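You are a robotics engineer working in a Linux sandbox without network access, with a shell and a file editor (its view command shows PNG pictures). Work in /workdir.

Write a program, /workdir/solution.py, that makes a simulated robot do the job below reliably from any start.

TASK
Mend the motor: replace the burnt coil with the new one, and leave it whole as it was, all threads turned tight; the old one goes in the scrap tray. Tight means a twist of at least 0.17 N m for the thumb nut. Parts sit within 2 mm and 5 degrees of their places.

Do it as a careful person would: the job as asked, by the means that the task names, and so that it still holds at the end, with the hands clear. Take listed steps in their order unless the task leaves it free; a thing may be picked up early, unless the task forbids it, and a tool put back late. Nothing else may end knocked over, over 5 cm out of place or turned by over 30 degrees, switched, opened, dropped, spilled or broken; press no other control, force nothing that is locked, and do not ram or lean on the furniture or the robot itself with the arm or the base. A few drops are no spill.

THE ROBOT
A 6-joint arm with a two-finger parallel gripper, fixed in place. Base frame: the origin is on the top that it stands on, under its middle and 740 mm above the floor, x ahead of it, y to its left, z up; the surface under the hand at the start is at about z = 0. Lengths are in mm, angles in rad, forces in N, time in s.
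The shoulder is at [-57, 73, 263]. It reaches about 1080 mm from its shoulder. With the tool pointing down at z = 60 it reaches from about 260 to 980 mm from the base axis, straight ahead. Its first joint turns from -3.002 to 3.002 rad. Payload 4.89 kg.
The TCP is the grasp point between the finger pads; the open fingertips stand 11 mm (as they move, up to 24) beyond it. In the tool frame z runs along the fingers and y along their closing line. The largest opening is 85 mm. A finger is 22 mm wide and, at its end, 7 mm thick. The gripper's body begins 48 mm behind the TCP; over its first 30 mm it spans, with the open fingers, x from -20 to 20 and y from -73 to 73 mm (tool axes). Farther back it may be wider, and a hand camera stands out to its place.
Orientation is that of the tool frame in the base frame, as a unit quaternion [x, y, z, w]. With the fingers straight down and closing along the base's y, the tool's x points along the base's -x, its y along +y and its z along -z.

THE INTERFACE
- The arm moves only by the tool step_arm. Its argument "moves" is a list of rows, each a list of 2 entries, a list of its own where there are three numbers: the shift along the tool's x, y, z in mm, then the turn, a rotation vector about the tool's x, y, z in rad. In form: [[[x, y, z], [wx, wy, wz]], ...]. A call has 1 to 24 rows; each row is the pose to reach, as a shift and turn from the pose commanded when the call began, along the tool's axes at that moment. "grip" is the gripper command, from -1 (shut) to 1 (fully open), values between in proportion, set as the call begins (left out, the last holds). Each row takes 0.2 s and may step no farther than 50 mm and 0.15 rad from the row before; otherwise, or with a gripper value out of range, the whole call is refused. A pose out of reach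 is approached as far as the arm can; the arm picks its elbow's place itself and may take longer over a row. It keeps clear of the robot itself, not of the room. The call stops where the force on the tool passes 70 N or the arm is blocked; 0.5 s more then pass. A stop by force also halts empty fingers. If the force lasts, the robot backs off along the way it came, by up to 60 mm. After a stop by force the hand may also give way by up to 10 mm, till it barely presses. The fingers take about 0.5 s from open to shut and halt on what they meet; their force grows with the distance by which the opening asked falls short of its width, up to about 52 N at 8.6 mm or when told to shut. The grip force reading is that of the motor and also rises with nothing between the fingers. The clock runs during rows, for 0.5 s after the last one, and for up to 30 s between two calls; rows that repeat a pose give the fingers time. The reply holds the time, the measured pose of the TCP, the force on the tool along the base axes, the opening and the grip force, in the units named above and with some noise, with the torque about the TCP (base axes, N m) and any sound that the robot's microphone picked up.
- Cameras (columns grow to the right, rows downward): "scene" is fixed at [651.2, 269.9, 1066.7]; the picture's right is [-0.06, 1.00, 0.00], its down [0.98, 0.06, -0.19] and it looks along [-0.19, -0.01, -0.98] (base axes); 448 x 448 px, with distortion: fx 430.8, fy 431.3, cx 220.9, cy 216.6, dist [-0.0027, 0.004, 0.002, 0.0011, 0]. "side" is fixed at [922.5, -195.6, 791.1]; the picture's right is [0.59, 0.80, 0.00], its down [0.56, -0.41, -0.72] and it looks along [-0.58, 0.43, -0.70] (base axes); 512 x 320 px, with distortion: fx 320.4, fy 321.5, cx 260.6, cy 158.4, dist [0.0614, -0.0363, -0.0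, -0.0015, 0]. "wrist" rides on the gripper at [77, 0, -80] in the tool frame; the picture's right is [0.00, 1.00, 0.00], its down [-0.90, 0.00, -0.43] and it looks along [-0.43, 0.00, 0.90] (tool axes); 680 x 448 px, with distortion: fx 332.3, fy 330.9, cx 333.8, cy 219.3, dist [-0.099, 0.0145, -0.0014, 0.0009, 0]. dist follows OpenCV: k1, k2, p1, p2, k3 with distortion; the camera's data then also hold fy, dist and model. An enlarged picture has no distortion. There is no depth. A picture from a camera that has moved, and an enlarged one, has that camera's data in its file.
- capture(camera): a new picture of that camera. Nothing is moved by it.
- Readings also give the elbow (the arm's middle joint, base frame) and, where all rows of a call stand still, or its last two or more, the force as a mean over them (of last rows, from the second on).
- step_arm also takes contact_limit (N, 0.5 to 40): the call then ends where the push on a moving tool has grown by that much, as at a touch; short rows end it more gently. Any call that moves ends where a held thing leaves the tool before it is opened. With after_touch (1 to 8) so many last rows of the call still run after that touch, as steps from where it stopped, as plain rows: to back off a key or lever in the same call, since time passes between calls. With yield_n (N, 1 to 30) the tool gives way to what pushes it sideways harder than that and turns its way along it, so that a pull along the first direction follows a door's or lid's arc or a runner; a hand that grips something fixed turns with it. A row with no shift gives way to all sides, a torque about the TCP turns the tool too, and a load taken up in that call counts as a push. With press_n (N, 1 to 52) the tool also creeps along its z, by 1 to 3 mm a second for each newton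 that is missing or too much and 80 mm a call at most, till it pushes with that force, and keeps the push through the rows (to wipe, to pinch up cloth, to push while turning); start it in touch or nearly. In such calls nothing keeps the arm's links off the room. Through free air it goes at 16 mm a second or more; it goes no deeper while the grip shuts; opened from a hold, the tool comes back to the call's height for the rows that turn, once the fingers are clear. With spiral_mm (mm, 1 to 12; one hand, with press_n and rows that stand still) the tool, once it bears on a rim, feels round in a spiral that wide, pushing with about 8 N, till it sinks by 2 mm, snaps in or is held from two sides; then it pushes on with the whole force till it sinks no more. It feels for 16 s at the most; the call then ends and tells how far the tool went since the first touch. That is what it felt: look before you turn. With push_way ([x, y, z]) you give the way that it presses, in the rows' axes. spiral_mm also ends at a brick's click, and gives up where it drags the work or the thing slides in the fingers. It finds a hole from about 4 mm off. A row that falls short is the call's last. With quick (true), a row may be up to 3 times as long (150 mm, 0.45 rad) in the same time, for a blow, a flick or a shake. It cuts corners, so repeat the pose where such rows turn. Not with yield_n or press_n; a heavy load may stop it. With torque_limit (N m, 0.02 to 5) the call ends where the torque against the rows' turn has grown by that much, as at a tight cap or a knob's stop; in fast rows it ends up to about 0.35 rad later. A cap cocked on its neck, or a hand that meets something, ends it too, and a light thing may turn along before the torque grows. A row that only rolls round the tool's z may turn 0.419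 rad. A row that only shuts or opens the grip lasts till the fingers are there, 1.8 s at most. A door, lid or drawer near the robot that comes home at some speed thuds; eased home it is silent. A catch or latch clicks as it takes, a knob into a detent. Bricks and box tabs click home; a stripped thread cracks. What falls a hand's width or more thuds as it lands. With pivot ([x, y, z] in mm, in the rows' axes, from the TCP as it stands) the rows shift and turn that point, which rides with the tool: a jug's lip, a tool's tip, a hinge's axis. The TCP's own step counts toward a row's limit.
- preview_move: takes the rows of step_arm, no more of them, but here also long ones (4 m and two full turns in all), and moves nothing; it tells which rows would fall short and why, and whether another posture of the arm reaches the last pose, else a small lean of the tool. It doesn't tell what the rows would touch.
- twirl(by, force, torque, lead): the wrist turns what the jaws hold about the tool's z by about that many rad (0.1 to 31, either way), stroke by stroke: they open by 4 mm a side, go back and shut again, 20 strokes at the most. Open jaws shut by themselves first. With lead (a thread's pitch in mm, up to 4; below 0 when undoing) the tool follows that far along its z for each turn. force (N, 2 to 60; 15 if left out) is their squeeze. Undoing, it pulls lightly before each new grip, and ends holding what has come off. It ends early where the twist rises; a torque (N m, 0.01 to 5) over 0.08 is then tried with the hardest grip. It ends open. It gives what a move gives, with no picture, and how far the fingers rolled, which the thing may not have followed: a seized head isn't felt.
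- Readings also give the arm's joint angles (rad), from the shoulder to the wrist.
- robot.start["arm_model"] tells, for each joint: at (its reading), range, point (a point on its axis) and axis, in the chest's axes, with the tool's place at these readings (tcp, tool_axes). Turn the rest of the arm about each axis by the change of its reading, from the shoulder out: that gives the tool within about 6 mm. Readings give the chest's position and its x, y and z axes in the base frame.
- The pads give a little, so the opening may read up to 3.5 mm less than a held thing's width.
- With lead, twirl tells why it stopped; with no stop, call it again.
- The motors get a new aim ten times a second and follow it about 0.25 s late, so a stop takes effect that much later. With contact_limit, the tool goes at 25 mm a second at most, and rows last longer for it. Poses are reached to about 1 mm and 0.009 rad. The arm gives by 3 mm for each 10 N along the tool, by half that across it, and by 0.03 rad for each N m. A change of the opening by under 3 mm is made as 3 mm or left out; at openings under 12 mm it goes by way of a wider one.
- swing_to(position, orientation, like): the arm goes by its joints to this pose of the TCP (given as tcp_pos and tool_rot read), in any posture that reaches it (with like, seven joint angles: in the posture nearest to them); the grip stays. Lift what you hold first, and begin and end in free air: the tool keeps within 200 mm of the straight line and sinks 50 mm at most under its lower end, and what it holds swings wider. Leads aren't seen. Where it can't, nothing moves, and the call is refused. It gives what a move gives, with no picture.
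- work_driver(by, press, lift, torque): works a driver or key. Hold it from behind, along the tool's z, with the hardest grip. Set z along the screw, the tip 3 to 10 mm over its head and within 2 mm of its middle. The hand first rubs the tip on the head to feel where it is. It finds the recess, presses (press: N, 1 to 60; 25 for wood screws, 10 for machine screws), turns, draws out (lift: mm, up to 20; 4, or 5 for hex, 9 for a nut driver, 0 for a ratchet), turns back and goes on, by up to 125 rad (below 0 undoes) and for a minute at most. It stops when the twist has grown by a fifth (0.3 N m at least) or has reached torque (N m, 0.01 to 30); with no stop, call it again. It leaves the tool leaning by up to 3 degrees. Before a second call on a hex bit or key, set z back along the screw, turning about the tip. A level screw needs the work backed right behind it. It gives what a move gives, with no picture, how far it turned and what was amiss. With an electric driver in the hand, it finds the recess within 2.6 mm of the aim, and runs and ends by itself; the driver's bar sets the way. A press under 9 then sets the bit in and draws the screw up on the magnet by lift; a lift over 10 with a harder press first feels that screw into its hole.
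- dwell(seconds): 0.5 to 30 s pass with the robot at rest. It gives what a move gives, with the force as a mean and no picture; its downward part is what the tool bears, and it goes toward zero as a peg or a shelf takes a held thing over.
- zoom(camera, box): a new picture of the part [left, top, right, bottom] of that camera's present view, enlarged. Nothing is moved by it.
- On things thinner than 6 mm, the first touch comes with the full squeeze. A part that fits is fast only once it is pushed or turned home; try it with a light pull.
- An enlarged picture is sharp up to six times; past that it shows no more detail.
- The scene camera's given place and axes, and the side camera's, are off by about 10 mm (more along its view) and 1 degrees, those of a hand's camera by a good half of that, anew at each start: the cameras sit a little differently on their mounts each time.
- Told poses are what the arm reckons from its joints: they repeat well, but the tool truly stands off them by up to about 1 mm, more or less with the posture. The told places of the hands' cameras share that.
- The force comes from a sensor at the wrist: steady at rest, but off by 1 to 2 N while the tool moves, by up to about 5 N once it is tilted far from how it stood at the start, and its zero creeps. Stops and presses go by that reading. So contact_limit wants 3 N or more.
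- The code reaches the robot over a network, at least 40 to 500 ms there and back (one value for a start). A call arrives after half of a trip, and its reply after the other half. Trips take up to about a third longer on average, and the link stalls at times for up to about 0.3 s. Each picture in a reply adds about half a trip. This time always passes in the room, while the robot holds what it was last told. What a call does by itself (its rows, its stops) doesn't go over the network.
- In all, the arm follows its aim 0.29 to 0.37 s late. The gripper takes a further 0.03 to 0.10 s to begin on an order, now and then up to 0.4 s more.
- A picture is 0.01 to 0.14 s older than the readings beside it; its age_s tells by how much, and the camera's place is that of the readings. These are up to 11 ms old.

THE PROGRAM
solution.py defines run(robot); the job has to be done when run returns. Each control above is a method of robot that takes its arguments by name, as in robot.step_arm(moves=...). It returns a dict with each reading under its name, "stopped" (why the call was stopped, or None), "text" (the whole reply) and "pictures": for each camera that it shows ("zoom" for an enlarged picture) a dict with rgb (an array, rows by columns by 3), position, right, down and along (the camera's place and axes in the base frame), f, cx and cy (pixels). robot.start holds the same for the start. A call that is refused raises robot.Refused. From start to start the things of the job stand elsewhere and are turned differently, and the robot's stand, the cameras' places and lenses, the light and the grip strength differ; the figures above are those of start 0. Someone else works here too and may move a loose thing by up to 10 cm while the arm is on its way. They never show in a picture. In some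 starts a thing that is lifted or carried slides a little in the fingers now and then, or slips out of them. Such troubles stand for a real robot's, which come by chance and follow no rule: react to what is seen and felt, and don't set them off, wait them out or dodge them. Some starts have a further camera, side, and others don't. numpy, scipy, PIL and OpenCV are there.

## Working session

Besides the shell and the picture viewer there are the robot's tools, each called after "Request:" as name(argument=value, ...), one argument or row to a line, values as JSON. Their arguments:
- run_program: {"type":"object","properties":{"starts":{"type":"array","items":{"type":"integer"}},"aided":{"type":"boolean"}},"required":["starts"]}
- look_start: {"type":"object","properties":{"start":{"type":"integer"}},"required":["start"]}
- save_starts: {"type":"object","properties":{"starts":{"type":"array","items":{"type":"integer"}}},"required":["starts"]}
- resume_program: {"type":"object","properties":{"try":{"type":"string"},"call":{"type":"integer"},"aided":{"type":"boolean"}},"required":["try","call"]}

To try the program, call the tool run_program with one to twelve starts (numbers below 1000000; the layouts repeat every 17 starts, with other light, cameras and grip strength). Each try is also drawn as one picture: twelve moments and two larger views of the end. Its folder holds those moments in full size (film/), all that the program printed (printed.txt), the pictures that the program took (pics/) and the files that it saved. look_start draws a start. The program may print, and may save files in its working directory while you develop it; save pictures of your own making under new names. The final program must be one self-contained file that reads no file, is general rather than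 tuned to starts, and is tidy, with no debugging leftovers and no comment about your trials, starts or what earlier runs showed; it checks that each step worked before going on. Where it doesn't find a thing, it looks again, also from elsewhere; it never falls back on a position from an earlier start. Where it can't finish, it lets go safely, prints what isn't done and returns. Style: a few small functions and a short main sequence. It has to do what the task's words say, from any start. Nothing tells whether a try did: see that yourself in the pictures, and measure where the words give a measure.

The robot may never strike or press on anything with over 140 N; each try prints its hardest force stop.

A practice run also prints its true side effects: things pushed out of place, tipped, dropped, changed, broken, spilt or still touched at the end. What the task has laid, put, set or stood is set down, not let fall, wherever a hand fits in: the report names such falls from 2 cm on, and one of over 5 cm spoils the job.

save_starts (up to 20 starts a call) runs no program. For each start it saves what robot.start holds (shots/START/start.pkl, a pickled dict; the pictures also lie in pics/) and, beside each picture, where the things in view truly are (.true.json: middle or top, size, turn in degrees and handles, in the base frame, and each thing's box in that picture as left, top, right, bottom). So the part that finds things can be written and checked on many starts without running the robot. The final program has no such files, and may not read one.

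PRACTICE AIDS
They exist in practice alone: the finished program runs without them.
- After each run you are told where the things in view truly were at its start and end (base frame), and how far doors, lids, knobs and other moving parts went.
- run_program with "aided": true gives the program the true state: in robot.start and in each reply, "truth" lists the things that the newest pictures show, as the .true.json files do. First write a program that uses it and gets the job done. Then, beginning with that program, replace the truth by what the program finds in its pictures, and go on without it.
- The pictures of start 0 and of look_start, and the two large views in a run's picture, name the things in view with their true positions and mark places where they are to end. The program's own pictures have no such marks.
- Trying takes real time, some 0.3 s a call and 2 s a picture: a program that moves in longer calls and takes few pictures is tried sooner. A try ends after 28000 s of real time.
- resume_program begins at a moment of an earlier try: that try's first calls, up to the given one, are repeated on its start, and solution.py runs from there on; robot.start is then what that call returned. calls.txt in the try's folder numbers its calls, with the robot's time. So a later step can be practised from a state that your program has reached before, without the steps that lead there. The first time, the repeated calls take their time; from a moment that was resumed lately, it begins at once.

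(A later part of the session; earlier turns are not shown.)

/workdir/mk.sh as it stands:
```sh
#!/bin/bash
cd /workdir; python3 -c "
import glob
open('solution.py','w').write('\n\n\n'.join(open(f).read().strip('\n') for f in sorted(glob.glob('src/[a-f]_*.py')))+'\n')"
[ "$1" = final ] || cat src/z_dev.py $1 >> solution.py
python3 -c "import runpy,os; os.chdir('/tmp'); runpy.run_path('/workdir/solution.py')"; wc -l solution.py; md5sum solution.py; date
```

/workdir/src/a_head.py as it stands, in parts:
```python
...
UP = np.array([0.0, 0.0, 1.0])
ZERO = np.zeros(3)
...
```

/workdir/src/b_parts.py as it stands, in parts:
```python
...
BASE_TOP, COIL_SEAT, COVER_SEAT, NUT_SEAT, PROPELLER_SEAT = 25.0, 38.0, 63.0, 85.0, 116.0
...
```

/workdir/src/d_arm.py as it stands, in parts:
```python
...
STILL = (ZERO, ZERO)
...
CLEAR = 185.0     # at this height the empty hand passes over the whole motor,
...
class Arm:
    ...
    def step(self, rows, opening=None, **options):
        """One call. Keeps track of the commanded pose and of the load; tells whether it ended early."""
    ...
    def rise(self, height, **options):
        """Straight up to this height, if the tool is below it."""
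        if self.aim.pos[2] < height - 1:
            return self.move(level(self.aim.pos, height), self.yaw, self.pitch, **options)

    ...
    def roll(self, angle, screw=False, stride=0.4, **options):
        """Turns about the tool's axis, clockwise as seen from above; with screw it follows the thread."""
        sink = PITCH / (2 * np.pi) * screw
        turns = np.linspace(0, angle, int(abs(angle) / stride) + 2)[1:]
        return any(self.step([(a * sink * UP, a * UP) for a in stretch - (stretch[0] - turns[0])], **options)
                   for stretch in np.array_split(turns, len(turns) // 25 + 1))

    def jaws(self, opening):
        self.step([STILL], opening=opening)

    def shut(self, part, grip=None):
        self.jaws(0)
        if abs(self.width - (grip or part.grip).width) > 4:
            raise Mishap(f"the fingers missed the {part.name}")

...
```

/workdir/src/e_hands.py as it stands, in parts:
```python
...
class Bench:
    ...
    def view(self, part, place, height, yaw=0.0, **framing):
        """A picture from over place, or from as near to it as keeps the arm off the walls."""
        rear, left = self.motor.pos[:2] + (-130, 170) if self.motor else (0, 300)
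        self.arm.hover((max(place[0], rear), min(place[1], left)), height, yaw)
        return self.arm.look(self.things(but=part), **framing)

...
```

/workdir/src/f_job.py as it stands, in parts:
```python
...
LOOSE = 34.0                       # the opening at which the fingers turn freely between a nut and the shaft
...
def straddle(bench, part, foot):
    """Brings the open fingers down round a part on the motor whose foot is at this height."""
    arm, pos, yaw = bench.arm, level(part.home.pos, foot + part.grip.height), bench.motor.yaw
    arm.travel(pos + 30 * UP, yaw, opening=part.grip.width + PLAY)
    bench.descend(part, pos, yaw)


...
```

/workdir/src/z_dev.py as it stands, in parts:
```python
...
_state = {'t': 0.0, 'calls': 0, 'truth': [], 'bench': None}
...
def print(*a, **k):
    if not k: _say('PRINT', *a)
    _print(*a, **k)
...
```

Request:
run_program(
  starts=[1000,1001,1002,1003,1004,1005,1006,1007,1008,1009,1010,1011],
)

```text
start 1000: the program ran to its end; ended at 970 s after 503 calls; force stops 0; side effects: none; picture: runs/043_start1000/film.png
truly, at the start (base frame, mm): new coil middle [513.0, 111.0, 20.0], turned -18.0 degrees; motor cover middle [350.0, 200.0, 81.0], turned 0.0 degrees; thumb nut middle [304.0, 200.0, 93.0], turned 0.0 degrees; thumb nut middle [396.0, 200.0, 93.0], turned 0.0 degrees; fan propeller middle [349.0, 214.0, 134.0], turned 0.0 degrees; burnt coil middle [350.0, 200.0, 58.0], turned 0.0 degrees; motor scrap top [722.0, 211.0, 4.0], turned 4.0 degrees; washer rest middle [710.0, -40.0, 7.0], turned -9.0 degrees
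truly, at the end (base frame, mm): new coil middle [350.0, 200.0, 58.0], turned -17.0 degrees; motor cover middle [350.0, 200.0, 81.0], turned 0.0 degrees; thumb nut middle [304.0, 200.0, 93.0], turned -46.0 degrees; thumb nut middle [396.0, 200.0, 93.0], turned -118.0 degrees; fan propeller middle [349.0, 214.0, 134.0], turned 0.0 degrees; burnt coil middle [722.0, 211.0, 24.0], turned 0.0 degrees; motor scrap top [722.0, 211.0, 4.0], turned 4.0 degrees; scrap tray middle [722.0, 211.0, 13.0], turned 4.0 degrees; washer rest middle [710.0, -40.0, 7.0], turned -9.0 degrees; rotor stand middle [540.0, 310.0, 8.0], turned 0.0 degrees
The motor is mended.

start 1001: the program ran to its end; ended at 906 s after 499 calls; force stops 0; side effects: none; picture: runs/043_start1001/film.png
truly, at the start (base frame, mm): new coil middle [327.0, 75.0, 20.0], turned 76.0 degrees; motor cover middle [300.0, 200.0, 81.0], turned 0.0 degrees; thumb nut middle [254.0, 200.0, 93.0], turned 0.0 degrees; thumb nut middle [346.0, 200.0, 93.0], turned 0.0 degrees; fan propeller middle [299.0, 214.0, 134.0], turned 0.0 degrees; burnt coil middle [300.0, 200.0, 58.0], turned 0.0 degrees; motor scrap top [565.0, 184.0, 4.0], turned -88.0 degrees; pivot block middle [160.0, -120.0, 15.0], turned -14.0 degrees; washer rest middle [660.0, -40.0, 7.0], turned -9.0 degrees
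truly, at the end (base frame, mm): new coil middle [300.0, 200.0, 58.0], turned 75.0 degrees; motor cover middle [300.0, 200.0, 81.0], turned 0.0 degrees; thumb nut middle [254.0, 200.0, 93.0], turned -42.0 degrees; thumb nut middle [346.0, 200.0, 93.0], turned -121.0 degrees; fan propeller middle [299.0, 214.0, 134.0], turned 0.0 degrees; burnt coil middle [565.0, 186.0, 24.0], turned 0.0 degrees; motor scrap top [565.0, 184.0, 4.0], turned -88.0 degrees; scrap tray middle [565.0, 184.0, 13.0], turned -88.0 degrees; washer rest middle [660.0, -40.0, 7.0], turned -9.0 degrees; rotor stand middle [490.0, 310.0, 8.0], turned 0.0 degrees
The motor is mended.

start 1002: the program ran to its end; ended at 940 s after 526 calls; force stops 0; side effects: none; picture: runs/043_start1002/film.png
truly, at the start (base frame, mm): new coil middle [642.0, 225.0, 20.0], turned -114.0 degrees; motor cover middle [498.0, 201.0, 81.0], turned 0.0 degrees; thumb nut middle [452.0, 201.0, 93.0], turned 0.0 degrees; thumb nut middle [544.0, 201.0, 93.0], turned 0.0 degrees; fan propeller middle [497.0, 215.0, 134.0], turned 0.0 degrees; motor scrap top [844.0, 321.0, 4.0], turned 15.0 degrees; pivot block middle [358.0, -119.0, 15.0], turned -14.0 degrees
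truly, at the end (base frame, mm): new coil middle [498.0, 202.0, 58.0], turned -114.0 degrees; motor cover middle [498.0, 201.0, 81.0], turned 0.0 degrees; thumb nut middle [452.0, 201.0, 93.0], turned -122.0 degrees; thumb nut middle [544.0, 201.0, 93.0], turned -125.0 degrees; fan propeller middle [497.0, 215.0, 134.0], turned -1.0 degrees; burnt coil middle [844.0, 322.0, 24.0], turned 0.0 degrees; motor scrap top [844.0, 321.0, 4.0], turned 15.0 degrees; scrap tray middle [844.0, 321.0, 13.0], turned 15.0 degrees; rotor stand middle [688.0, 311.0, 8.0], turned 0.0 degrees; washer rest middle [858.0, -39.0, 7.0], turned -9.0 degrees
Trouble: the cover is not where it was.
The motor is mended.

start 1003: the program ran to its end; ended at 931 s after 471 calls; force stops 0; side effects: none; picture: runs/043_start1003/film.png
truly, at the start (base frame, mm): new coil middle [461.0, 218.0, 20.0], turned 20.0 degrees; motor cover middle [300.0, 200.0, 81.0], turned 0.0 degrees; thumb nut middle [254.0, 200.0, 93.0], turned 0.0 degrees; thumb nut middle [346.0, 200.0, 93.0], turned 0.0 degrees; fan propeller middle [299.0, 214.0, 134.0], turned 0.0 degrees; burnt coil middle [300.0, 200.0, 58.0], turned 0.0 degrees; motor scrap top [699.0, 188.0, 4.0], turned -34.0 degrees; rotor stand middle [490.0, 310.0, 8.0], turned 0.0 degrees
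truly, at the end (base frame, mm): new coil middle [300.0, 200.0, 58.0], turned 20.0 degrees; motor cover middle [300.0, 200.0, 81.0], turned 0.0 degrees; thumb nut middle [254.0, 200.0, 93.0], turned -74.0 degrees; thumb nut middle [346.0, 200.0, 93.0], turned -118.0 degrees; fan propeller middle [299.0, 214.0, 134.0], turned 0.0 degrees; burnt coil middle [699.0, 187.0, 24.0], turned -5.0 degrees; motor scrap top [699.0, 188.0, 4.0], turned -34.0 degrees; scrap tray middle [699.0, 188.0, 13.0], turned -34.0 degrees; washer rest middle [660.0, -40.0, 7.0], turned -9.0 degrees; rotor stand middle [490.0, 310.0, 8.0], turned 0.0 degrees
The motor is mended.

start 1004: the program ran to its end; ended at 903 s after 499 calls; force stops 0; side effects: none; picture: runs/043_start1004/film.png
truly, at the start (base frame, mm): new coil middle [619.0, 125.0, 20.0], turned -139.0 degrees; motor cover middle [400.0, 200.0, 81.0], turned 0.0 degrees; thumb nut middle [354.0, 200.0, 93.0], turned 0.0 degrees; thumb nut middle [446.0, 200.0, 93.0], turned 0.0 degrees; fan propeller middle [399.0, 214.0, 134.0], turned 0.0 degrees; burnt coil middle [400.0, 200.0, 58.0], turned 0.0 degrees; motor scrap top [782.0, 161.0, 4.0], turned 13.0 degrees; fan motor leaflet middle [473.0, 495.0, 133.0], turned 0.0 degrees; rotor stand middle [590.0, 310.0, 8.0], turned 0.0 degrees
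truly, at the end (base frame, mm): new coil middle [400.0, 200.0, 58.0], turned -136.0 degrees; motor cover middle [400.0, 200.0, 81.0], turned 0.0 degrees; thumb nut middle [354.0, 200.0, 93.0], turned -47.0 degrees; thumb nut middle [446.0, 200.0, 93.0], turned -116.0 degrees; fan propeller middle [399.0, 214.0, 134.0], turned 0.0 degrees; burnt coil middle [783.0, 161.0, 24.0], turned 0.0 degrees; motor scrap top [782.0, 161.0, 4.0], turned 13.0 degrees; scrap tray middle [782.0, 161.0, 13.0], turned 13.0 degrees; washer rest middle [760.0, -40.0, 7.0], turned -9.0 degrees; rotor stand middle [590.0, 310.0, 8.0], turned 0.0 degrees
The motor is mended.

start 1005: the program ran to its end; ended at 1238 s after 597 calls; force stops 0; side effects: none; picture: runs/043_start1005/film.png
truly, at the start (base frame, mm): new coil middle [558.0, 229.0, 20.0], turned 166.0 degrees; motor cover middle [400.0, 200.0, 81.0], turned 0.0 degrees; thumb nut middle [354.0, 200.0, 93.0], turned 0.0 degrees; thumb nut middle [446.0, 200.0, 93.0], turned 0.0 degrees; fan propeller middle [399.0, 214.0, 134.0], turned 0.0 degrees; burnt coil middle [400.0, 200.0, 58.0], turned 0.0 degrees; motor scrap top [695.0, 152.0, 4.0], turned 11.0 degrees; washer rest middle [760.0, -40.0, 7.0], turned -9.0 degrees; scrap tray middle [695.0, 152.0, 13.0], turned 11.0 degrees
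truly, at the end (base frame, mm): new coil middle [401.0, 200.0, 58.0], turned 62.0 degrees; motor cover middle [400.0, 200.0, 80.0], turned 0.0 degrees; thumb nut middle [354.0, 200.0, 93.0], turned -151.0 degrees; thumb nut middle [446.0, 200.0, 93.0], turned -134.0 degrees; fan propeller middle [399.0, 214.0, 134.0], turned -1.0 degrees; burnt coil middle [695.0, 152.0, 24.0], turned 0.0 degrees; motor scrap top [695.0, 152.0, 4.0], turned 11.0 degrees; scrap tray middle [695.0, 152.0, 13.0], turned 11.0 degrees; washer rest middle [760.0, -40.0, 7.0], turned -9.0 degrees; rotor stand middle [590.0, 310.0, 8.0], turned 0.0 degrees
Trouble: the thumb nut slipped out of the fingers.
Trouble: the new coil is not where it was.
The motor is mended.

start 1006: the program ran to its end; ended at 1037 s after 494 calls; force stops 0; side effects: none; picture: runs/043_start1006/film.png
truly, at the start (base frame, mm): new coil middle [528.0, 122.0, 20.0], turned -177.0 degrees; motor cover middle [350.0, 200.0, 81.0], turned 0.0 degrees; thumb nut middle [304.0, 200.0, 93.0], turned 0.0 degrees; thumb nut middle [396.0, 200.0, 93.0], turned 0.0 degrees; fan propeller middle [349.0, 214.0, 134.0], turned 0.0 degrees; motor scrap top [701.0, 248.0, 4.0], turned -13.0 degrees; fan motor leaflet middle [350.0, 522.0, 133.0], turned -8.0 degrees
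truly, at the end (base frame, mm): new coil middle [350.0, 200.0, 58.0], turned -177.0 degrees; motor cover middle [350.0, 200.0, 81.0], turned 0.0 degrees; fan propeller middle [349.0, 214.0, 134.0], turned 0.0 degrees; burnt coil middle [702.0, 248.0, 24.0], turned 1.0 degrees; motor scrap top [701.0, 248.0, 4.0], turned -13.0 degrees; scrap tray middle [701.0, 248.0, 13.0], turned -13.0 degrees; rotor stand middle [540.0, 310.0, 8.0], turned 0.0 degrees; washer rest middle [710.0, -40.0, 7.0], turned -9.0 degrees
The motor is mended.

start 1007: the program ran to its end; ended at 953 s after 523 calls; force stops 0; side effects: none; picture: runs/043_start1007/film.png
truly, at the start (base frame, mm): motor rotor middle [400.0, 250.0, 86.0], turned 0.0 degrees; new coil middle [616.0, 170.0, 20.0], turned -91.0 degrees; motor cover middle [400.0, 250.0, 81.0], turned 0.0 degrees; thumb nut middle [354.0, 250.0, 93.0], turned 0.0 degrees; thumb nut middle [446.0, 250.0, 93.0], turned 0.0 degrees; fan propeller middle [399.0, 264.0, 134.0], turned 0.0 degrees; burnt coil middle [400.0, 250.0, 58.0], turned 0.0 degrees; motor scrap top [785.0, 293.0, 4.0], turned 8.0 degrees; fan motor leaflet middle [349.0, 547.0, 133.0], turned 6.0 degrees
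truly, at the end (base frame, mm): new coil middle [400.0, 250.0, 58.0], turned -106.0 degrees; motor cover middle [400.0, 250.0, 81.0], turned 1.0 degrees; thumb nut middle [354.0, 250.0, 93.0], turned -107.0 degrees; thumb nut middle [446.0, 250.0, 93.0], turned -116.0 degrees; fan propeller middle [399.0, 264.0, 134.0], turned 0.0 degrees; burnt coil middle [785.0, 292.0, 24.0], turned 5.0 degrees; motor scrap top [785.0, 293.0, 4.0], turned 8.0 degrees; scrap tray middle [785.0, 293.0, 13.0], turned 8.0 degrees; washer rest middle [760.0, 10.0, 7.0], turned -9.0 degrees; rotor stand middle [590.0, 360.0, 8.0], turned 0.0 degrees
Trouble: the thumb nut slipped out of the fingers.
The motor is mended.

start 1008: the program ran to its end; ended at 853 s after 480 calls; force stops 0; side effects: none; picture: runs/043_start1008/film.png
truly, at the start (base frame, mm): new coil middle [599.0, 79.0, 20.0], turned -1.0 degrees; motor cover middle [400.0, 250.0, 81.0], turned 0.0 degrees; thumb nut middle [354.0, 250.0, 93.0], turned 0.0 degrees; thumb nut middle [446.0, 250.0, 93.0], turned 0.0 degrees; fan propeller middle [399.0, 264.0, 134.0], turned 0.0 degrees; burnt coil middle [400.0, 250.0, 58.0], turned 0.0 degrees; motor scrap top [595.0, 202.0, 4.0], turned 0.0 degrees; scrap tray middle [595.0, 202.0, 13.0], turned 0.0 degrees; rotor stand middle [590.0, 360.0, 8.0], turned 0.0 degrees
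truly, at the end (base frame, mm): new coil middle [400.0, 250.0, 58.0], turned 15.0 degrees; motor cover middle [400.0, 250.0, 81.0], turned 0.0 degrees; thumb nut middle [354.0, 250.0, 93.0], turned -76.0 degrees; thumb nut middle [446.0, 250.0, 93.0], turned -115.0 degrees; fan propeller middle [399.0, 264.0, 134.0], turned 0.0 degrees; burnt coil middle [595.0, 203.0, 24.0], turned -1.0 degrees; motor scrap top [595.0, 202.0, 4.0], turned 0.0 degrees; scrap tray middle [595.0, 202.0, 13.0], turned 0.0 degrees; washer rest middle [760.0, 10.0, 7.0], turned -9.0 degrees; rotor stand middle [590.0, 360.0, 8.0], turned 0.0 degrees
The motor is mended.

start 1009: the program ran to its end; ended at 1036 s after 510 calls; force stops 0; side effects: none; picture: runs/043_start1009/film.png
truly, at the start (base frame, mm): new coil middle [616.0, 134.0, 20.0], turned 125.0 degrees; motor cover middle [450.0, 150.0, 81.0], turned 0.0 degrees; thumb nut middle [404.0, 150.0, 93.0], turned 0.0 degrees; thumb nut middle [496.0, 150.0, 93.0], turned 0.0 degrees; fan propeller middle [449.0, 164.0, 134.0], turned 0.0 degrees; burnt coil middle [450.0, 150.0, 58.0], turned 0.0 degrees; motor scrap top [799.0, 277.0, 4.0], turned -11.0 degrees; pivot block middle [310.0, -170.0, 15.0], turned -14.0 degrees
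truly, at the end (base frame, mm): new coil middle [450.0, 150.0, 58.0], turned 126.0 degrees; motor cover middle [450.0, 150.0, 81.0], turned 0.0 degrees; thumb nut middle [404.0, 150.0, 93.0], turned -115.0 degrees; thumb nut middle [496.0, 150.0, 93.0], turned -118.0 degrees; fan propeller middle [449.0, 164.0, 134.0], turned 0.0 degrees; burnt coil middle [799.0, 276.0, 24.0], turned 2.0 degrees; motor scrap top [799.0, 277.0, 4.0], turned -11.0 degrees; scrap tray middle [799.0, 277.0, 13.0], turned -11.0 degrees; rotor stand middle [640.0, 260.0, 8.0], turned 0.0 degrees; washer rest middle [810.0, -90.0, 7.0], turned -9.0 degrees
Trouble: the new coil is not where it was.
The motor is mended.

start 1010: the program ran to its end; ended at 951 s after 496 calls; force stops 0; side effects: none; picture: runs/043_start1010/film.png
truly, at the start (base frame, mm): new coil middle [531.0, 238.0, 20.0], turned 112.0 degrees; motor cover middle [449.0, 100.0, 81.0], turned 0.0 degrees; thumb nut middle [403.0, 100.0, 93.0], turned 0.0 degrees; thumb nut middle [495.0, 100.0, 93.0], turned 0.0 degrees; fan propeller middle [448.0, 114.0, 134.0], turned 0.0 degrees; burnt coil middle [449.0, 100.0, 58.0], turned 0.0 degrees; motor scrap top [751.0, 58.0, 4.0], turned -7.0 degrees; fan motor leaflet middle [451.0, 401.0, 133.0], turned -3.0 degrees; rotor stand middle [639.0, 210.0, 8.0], turned 0.0 degrees
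truly, at the end (base frame, mm): new coil middle [448.0, 100.0, 58.0], turned 112.0 degrees; motor cover middle [449.0, 100.0, 81.0], turned 0.0 degrees; thumb nut middle [403.0, 100.0, 93.0], turned -108.0 degrees; thumb nut middle [495.0, 100.0, 93.0], turned -124.0 degrees; fan propeller middle [447.0, 114.0, 134.0], turned 0.0 degrees; burnt coil middle [752.0, 57.0, 24.0], turned 0.0 degrees; motor scrap top [751.0, 58.0, 4.0], turned -7.0 degrees; scrap tray middle [751.0, 58.0, 13.0], turned -7.0 degrees; washer rest middle [809.0, -140.0, 7.0], turned -9.0 degrees; rotor stand middle [639.0, 210.0, 8.0], turned 0.0 degrees
The motor is mended.

start 1011: the program ran to its end; ended at 1175 s after 544 calls; force stops 0; side effects: none; picture: runs/043_start1011/film.png
truly, at the start (base frame, mm): new coil middle [471.0, 21.0, 20.0], turned -139.0 degrees; motor cover middle [350.0, 150.0, 81.0], turned 0.0 degrees; thumb nut middle [304.0, 150.0, 93.0], turned 0.0 degrees; thumb nut middle [396.0, 150.0, 93.0], turned 0.0 degrees; fan propeller middle [349.0, 164.0, 134.0], turned 0.0 degrees; burnt coil middle [350.0, 150.0, 58.0], turned 0.0 degrees; motor scrap top [699.0, 227.0, 4.0], turned 37.0 degrees; fan motor leaflet middle [377.0, 463.0, 133.0], turned -3.0 degrees; rotor stand middle [540.0, 260.0, 8.0], turned 0.0 degrees
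truly, at the end (base frame, mm): new coil middle [350.0, 150.0, 58.0], turned -136.0 degrees; motor cover middle [350.0, 150.0, 81.0], turned 0.0 degrees; thumb nut middle [304.0, 150.0, 93.0], turned -111.0 degrees; thumb nut middle [396.0, 150.0, 93.0], turned -103.0 degrees; fan propeller middle [349.0, 164.0, 134.0], turned 0.0 degrees; burnt coil middle [699.0, 227.0, 24.0], turned 0.0 degrees; motor scrap top [699.0, 227.0, 4.0], turned 37.0 degrees; scrap tray middle [699.0, 227.0, 13.0], turned 37.0 degrees; rotor stand middle [540.0, 260.0, 8.0], turned 0.0 degrees; washer rest middle [710.0, -90.0, 7.0], turned -9.0 degrees
The motor is mended.
```

View /workdir/runs/043_start1006/film.png

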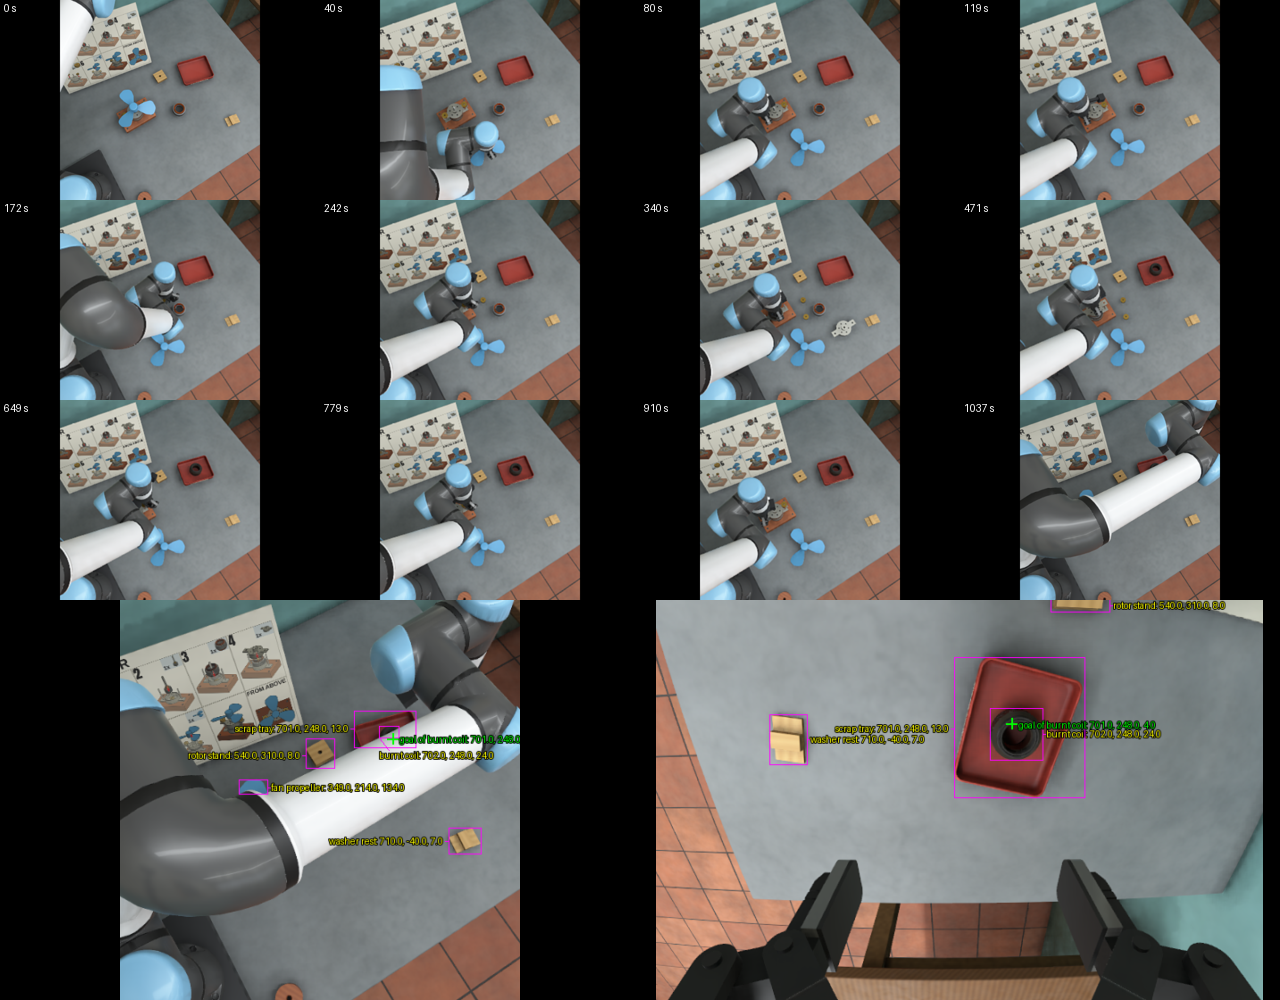

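```bash
cd /workdir && cat dev/x6.py; ls runs/043_start1006 runs/043_start1006/film; ls runs/043_start1006/pics | grep png | tail -12; tail -3 runs/043_start1006/calls.txt
```

```text
def _state_of(bench):
    arm = bench.arm
    arm.rise(CLEAR); arm.roll(-arm.wrist); bench.view(bench.cover, bench.motor.pos, 230)
    return ' '.join('%s:%s/%s' % (t['centre'], t['yaw'], t['tilt']) for t in _state['truth'] if t['name'] in ('thumb nut', 'motor cover'))
def _curve(bench, nut, angle, limit=0.4, step=0.04):
    arm = bench.arm
    straddle(bench, nut, NUT_SEAT)
    arm.step([STILL] * 3); zero = arm.reply["ft_torque"][2]
    arm.shut(nut); out = []
    for k in range(int(abs(angle) / step)):
        arm.step([(ZERO, np.sign(angle) * step * UP)] * 3)
        out.append('%.0f%s' % (100 * (arm.reply["ft_torque"][2] - zero), "'" if arm.width > 23.8 else ''))
        if angle > 0 and arm.reply["ft_torque"][2] - zero > limit: break
    arm.jaws(LOOSE)
    _say('CURVE', nut.home.pos[0].round(), angle, ' '.join(out), '\n      ', _state_of(bench))
def _experiment(bench):
    a, b = bench.nuts
    _say('CURVE start\n', _state_of(bench))
    if int(bench.arm.robot.start['pictures']['wrist']['rgb'].sum()) % 2: a, b = b, a
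    _curve(bench, a, -1.0, step=0.025)
    tighten(bench, a, 0.45); tighten(bench, b, 0.45)
    _curve(bench, b, -1.0, step=0.025)
_plan = plan
def plan(bench): return _plan(bench)[:-2] + [('x', _experiment)]
runs/043_start1006:
calls.txt
film
film.png
pics
printed.txt
solution.py

runs/043_start1006/film:
00_0s.png
01_40s.png
02_80s.png
03_119s.png
04_172s.png
05_242s.png
06_340s.png
07_471s.png
08_649s.png
09_779s.png
10_910s.png
11_1037s.png
324_zoom.png
328_wrist.png
513_wrist.png
515_zoom.png
517_zoom.png
521_wrist.png
540_zoom.png
542_zoom.png
544_zoom.png
546_zoom.png
548_zoom.png
550_zoom.png
492 1033.8 s zoom
493 1036.0 s step_arm
494 1036.5 s zoom
```

```bash
cd /workdir && python3 -c "
import cv2,numpy as np
ims=[cv2.imread('runs/043_start1006/pics/%s_zoom.png'%n) for n in (540,542)]
ims=[cv2.resize(i,(640,int(640*i.shape[0]/i.shape[1]))) for i in ims]
h=min(i.shape[0] for i in ims); cv2.imwrite('v/a.png',np.hstack([i[:h] for i in ims]))"; for s in 1005 1006 1007 1010; do tail -1 runs/043_start$s/calls.txt; done
```

```text
597 1237.9 s zoom
494 1036.5 s zoom
523 953.3 s zoom
496 950.7 s zoom
```

View /workdir/v/a.png

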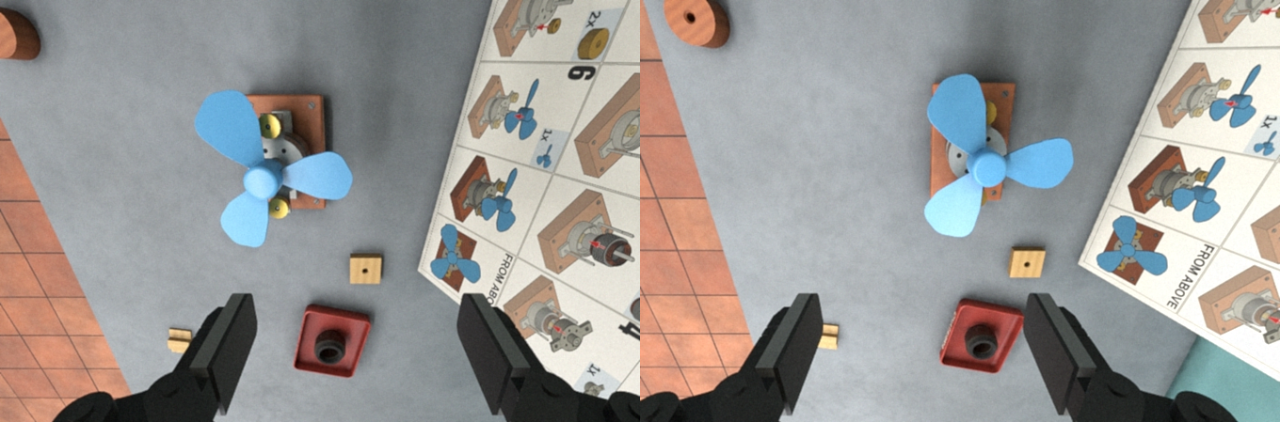

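```bash
cd /workdir && cat > dev/x7.py <<'E'


_state['limit'] = 3000
def _state_of(bench):
    arm = bench.arm
    arm.rise(CLEAR); arm.roll(-arm.wrist); bench.view(bench.cover, bench.motor.pos, 230)
    return ' '.join('%s:%s' % (t['centre'], t['yaw']) for t in _state['truth'] if t['name'] == 'thumb nut')
def _curve(bench, nut, limit):
    arm = bench.arm
    straddle(bench, nut, NUT_SEAT)
    arm.step([STILL] * 3); zero = arm.reply["ft_torque"][2]
    arm.shut(nut); out = []
    for k in range(16):
        arm.step([(ZERO, -0.025 * UP)] * 3)
        out.append(zero - arm.reply["ft_torque"][2])
        if out[-1] > limit: break
    arm.jaws(LOOSE)
    print('undoing twist', nut.home.pos[0].round(), np.round(out, 2).tolist(), '->', _state_of(bench))
def _experiment(bench):
    print('before', _state_of(bench))
    for nut in bench.nuts: _curve(bench, nut, 0.2)
_plan = plan
def plan(bench): return _plan(bench)[:3] + [('x', _experiment)]
_run2 = run
def run(robot):
    robot.start = dict(robot.capture(camera='wrist'), **{k: v for k, v in robot.start.items() if k != 'pictures'})
    _run2(robot)
E
./mk.sh dev/x7.py
```

```text
1338 solution.py
51c40d06245d5b098db9f07b7646d9c1  solution.py
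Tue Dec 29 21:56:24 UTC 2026
```

Request:
resume_program(
  try="043_start1006",
  call=494,
  aided=true,
)

```text
start 1006: the program ran to its end; ended at 1193 s after 90 calls; force stops 1, the hardest at 70 N; side effects: none; picture: runs/044_start1006/film.png
truly, at the start (base frame, mm): new coil middle [528.0, 122.0, 20.0], turned -177.0 degrees; motor cover middle [350.0, 200.0, 81.0], turned 0.0 degrees; thumb nut middle [304.0, 200.0, 93.0], turned 0.0 degrees; thumb nut middle [396.0, 200.0, 93.0], turned 0.0 degrees; fan propeller middle [349.0, 214.0, 134.0], turned 0.0 degrees; motor scrap top [701.0, 248.0, 4.0], turned -13.0 degrees; fan motor leaflet middle [350.0, 522.0, 133.0], turned -8.0 degrees
truly, at the end (base frame, mm): motor rotor middle [350.0, 200.0, 86.0], turned 0.0 degrees; new coil middle [350.0, 200.0, 58.0], turned -177.0 degrees; motor cover middle [350.0, 200.0, 81.0], turned 0.0 degrees; thumb nut middle [304.0, 200.0, 93.0], turned -90.0 degrees; thumb nut middle [396.0, 200.0, 93.0], turned -90.0 degrees; fan propeller middle [384.0, 29.0, 18.0], turned 0.0 degrees; burnt coil middle [702.0, 248.0, 24.0], turned 1.0 degrees; motor scrap top [701.0, 248.0, 4.0], turned -13.0 degrees; rotor stand middle [540.0, 310.0, 8.0], turned 0.0 degrees; fan motor leaflet middle [350.0, 522.0, 133.0], turned -8.0 degrees; pivot block middle [210.0, -120.0, 15.0], turned -14.0 degrees; scrap tray middle [701.0, 248.0, 13.0], turned -13.0 degrees
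before [304.0, 200.0, 93.0]:-107.0 [396.0, 200.0, 93.0]:-119.0
undoing twist 305.0 [-0.19, -0.1, 0.09, 0.0, -0.09, -0.02, 0.08, -0.05, -0.15, -0.1, 0.1, -0.08, 0.05, 0.06, 0.13, 0.12] -> [304.0, 200.0, 93.0]:-90.0 [396.0, 200.0, 93.0]:-119.0
undoing twist 397.0 [0.15, 0.14, 0.11, 0.11, -0.01, 0.03, 0.07, -0.08, -0.07, 0.0, -0.05, 0.04, 0.05, 0.02, 0.06, 0.03] -> [304.0, 200.0, 93.0]:-90.0 [396.0, 200.0, 93.0]:-90.0
The motor is mended.
```

Request:
resume_program(
  try="043_start1005",
  call=597,
  aided=true,
)

```text
start 1005: the program ran to its end; ended at 1396 s after 90 calls; force stops 0; side effects: none; picture: runs/045_start1005/film.png
truly, at the start (base frame, mm): new coil middle [558.0, 229.0, 20.0], turned 166.0 degrees; motor cover middle [400.0, 200.0, 81.0], turned 0.0 degrees; thumb nut middle [354.0, 200.0, 93.0], turned 0.0 degrees; thumb nut middle [446.0, 200.0, 93.0], turned 0.0 degrees; fan propeller middle [399.0, 214.0, 134.0], turned 0.0 degrees; burnt coil middle [400.0, 200.0, 58.0], turned 0.0 degrees; motor scrap top [695.0, 152.0, 4.0], turned 11.0 degrees; washer rest middle [760.0, -40.0, 7.0], turned -9.0 degrees; scrap tray middle [695.0, 152.0, 13.0], turned 11.0 degrees
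truly, at the end (base frame, mm): motor rotor middle [400.0, 200.0, 86.0], turned 2.0 degrees; new coil middle [401.0, 200.0, 58.0], turned 62.0 degrees; motor cover middle [400.0, 200.0, 81.0], turned 0.0 degrees; thumb nut middle [354.0, 200.0, 93.0], turned -135.0 degrees; thumb nut middle [446.0, 200.0, 93.0], turned -113.0 degrees; fan propeller middle [429.0, 29.0, 18.0], turned -1.0 degrees; burnt coil middle [695.0, 152.0, 24.0], turned 0.0 degrees; motor scrap top [695.0, 152.0, 4.0], turned 11.0 degrees; rotor stand middle [590.0, 310.0, 8.0], turned 0.0 degrees; fan motor leaflet middle [333.0, 497.0, 133.0], turned 14.0 degrees; scrap tray middle [695.0, 152.0, 13.0], turned 11.0 degrees; pivot block middle [260.0, -120.0, 15.0], turned -14.0 degrees
before [354.0, 200.0, 93.0]:-151.0 [446.0, 200.0, 93.0]:-134.0
undoing twist 354.0 [-0.23, -0.1, 0.01, 0.13, 0.14, 0.04, -0.13, -0.13, -0.14, 0.17, -0.05, 0.01, -0.11, -0.08, -0.07, 0.05] -> [354.0, 200.0, 93.0]:-135.0 [446.0, 200.0, 93.0]:-134.0
undoing twist 446.0 [0.08, -0.09, -0.13, -0.09, 0.06, -0.1, -0.15, -0.12, 0.03, -0.04, -0.03, 0.07, -0.01, 0.03, 0.0, 0.08] -> [354.0, 200.0, 93.0]:-135.0 [446.0, 200.0, 93.0]:-113.0
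The motor is mended.
```

Request:
resume_program(
  try="043_start1007",
  call=523,
  aided=true,
)

```text
start 1007: the program ran to its end; ended at 1098 s after 98 calls; force stops 0; side effects: none; picture: runs/046_start1007/film.png
truly, at the start (base frame, mm): motor rotor middle [400.0, 250.0, 86.0], turned 0.0 degrees; new coil middle [616.0, 170.0, 20.0], turned -91.0 degrees; motor cover middle [400.0, 250.0, 81.0], turned 0.0 degrees; thumb nut middle [354.0, 250.0, 93.0], turned 0.0 degrees; thumb nut middle [446.0, 250.0, 93.0], turned 0.0 degrees; fan propeller middle [399.0, 264.0, 134.0], turned 0.0 degrees; burnt coil middle [400.0, 250.0, 58.0], turned 0.0 degrees; motor scrap top [785.0, 293.0, 4.0], turned 8.0 degrees; fan motor leaflet middle [349.0, 547.0, 133.0], turned 6.0 degrees
truly, at the end (base frame, mm): motor rotor middle [400.0, 250.0, 86.0], turned -1.0 degrees; new coil middle [400.0, 250.0, 58.0], turned -106.0 degrees; motor cover middle [400.0, 250.0, 81.0], turned 1.0 degrees; thumb nut middle [354.0, 250.0, 93.0], turned -106.0 degrees; thumb nut middle [446.0, 250.0, 93.0], turned -90.0 degrees; fan propeller middle [429.0, 79.0, 18.0], turned -1.0 degrees; burnt coil middle [785.0, 292.0, 24.0], turned 5.0 degrees; motor scrap top [785.0, 293.0, 4.0], turned 8.0 degrees; rotor stand middle [590.0, 360.0, 8.0], turned 0.0 degrees; fan motor leaflet middle [349.0, 547.0, 133.0], turned 6.0 degrees; pivot block middle [260.0, -70.0, 15.0], turned -14.0 degrees; scrap tray middle [785.0, 293.0, 13.0], turned 8.0 degrees
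Trouble: the propeller slipped out of the fingers.
before [354.0, 250.0, 93.0]:-107.0 [446.0, 250.0, 93.0]:-116.0
undoing twist 354.0 [-0.13, -0.01, 0.12, 0.24] -> [354.0, 250.0, 93.0]:-106.0 [446.0, 250.0, 93.0]:-116.0
undoing twist 446.0 [0.18, 0.18, 0.16, 0.02, 0.06, 0.09, -0.05, 0.0, 0.03, 0.06, -0.06, 0.06, -0.03, 0.05, -0.06, -0.03] -> [354.0, 250.0, 93.0]:-106.0 [446.0, 250.0, 93.0]:-90.0
The motor is mended.
```

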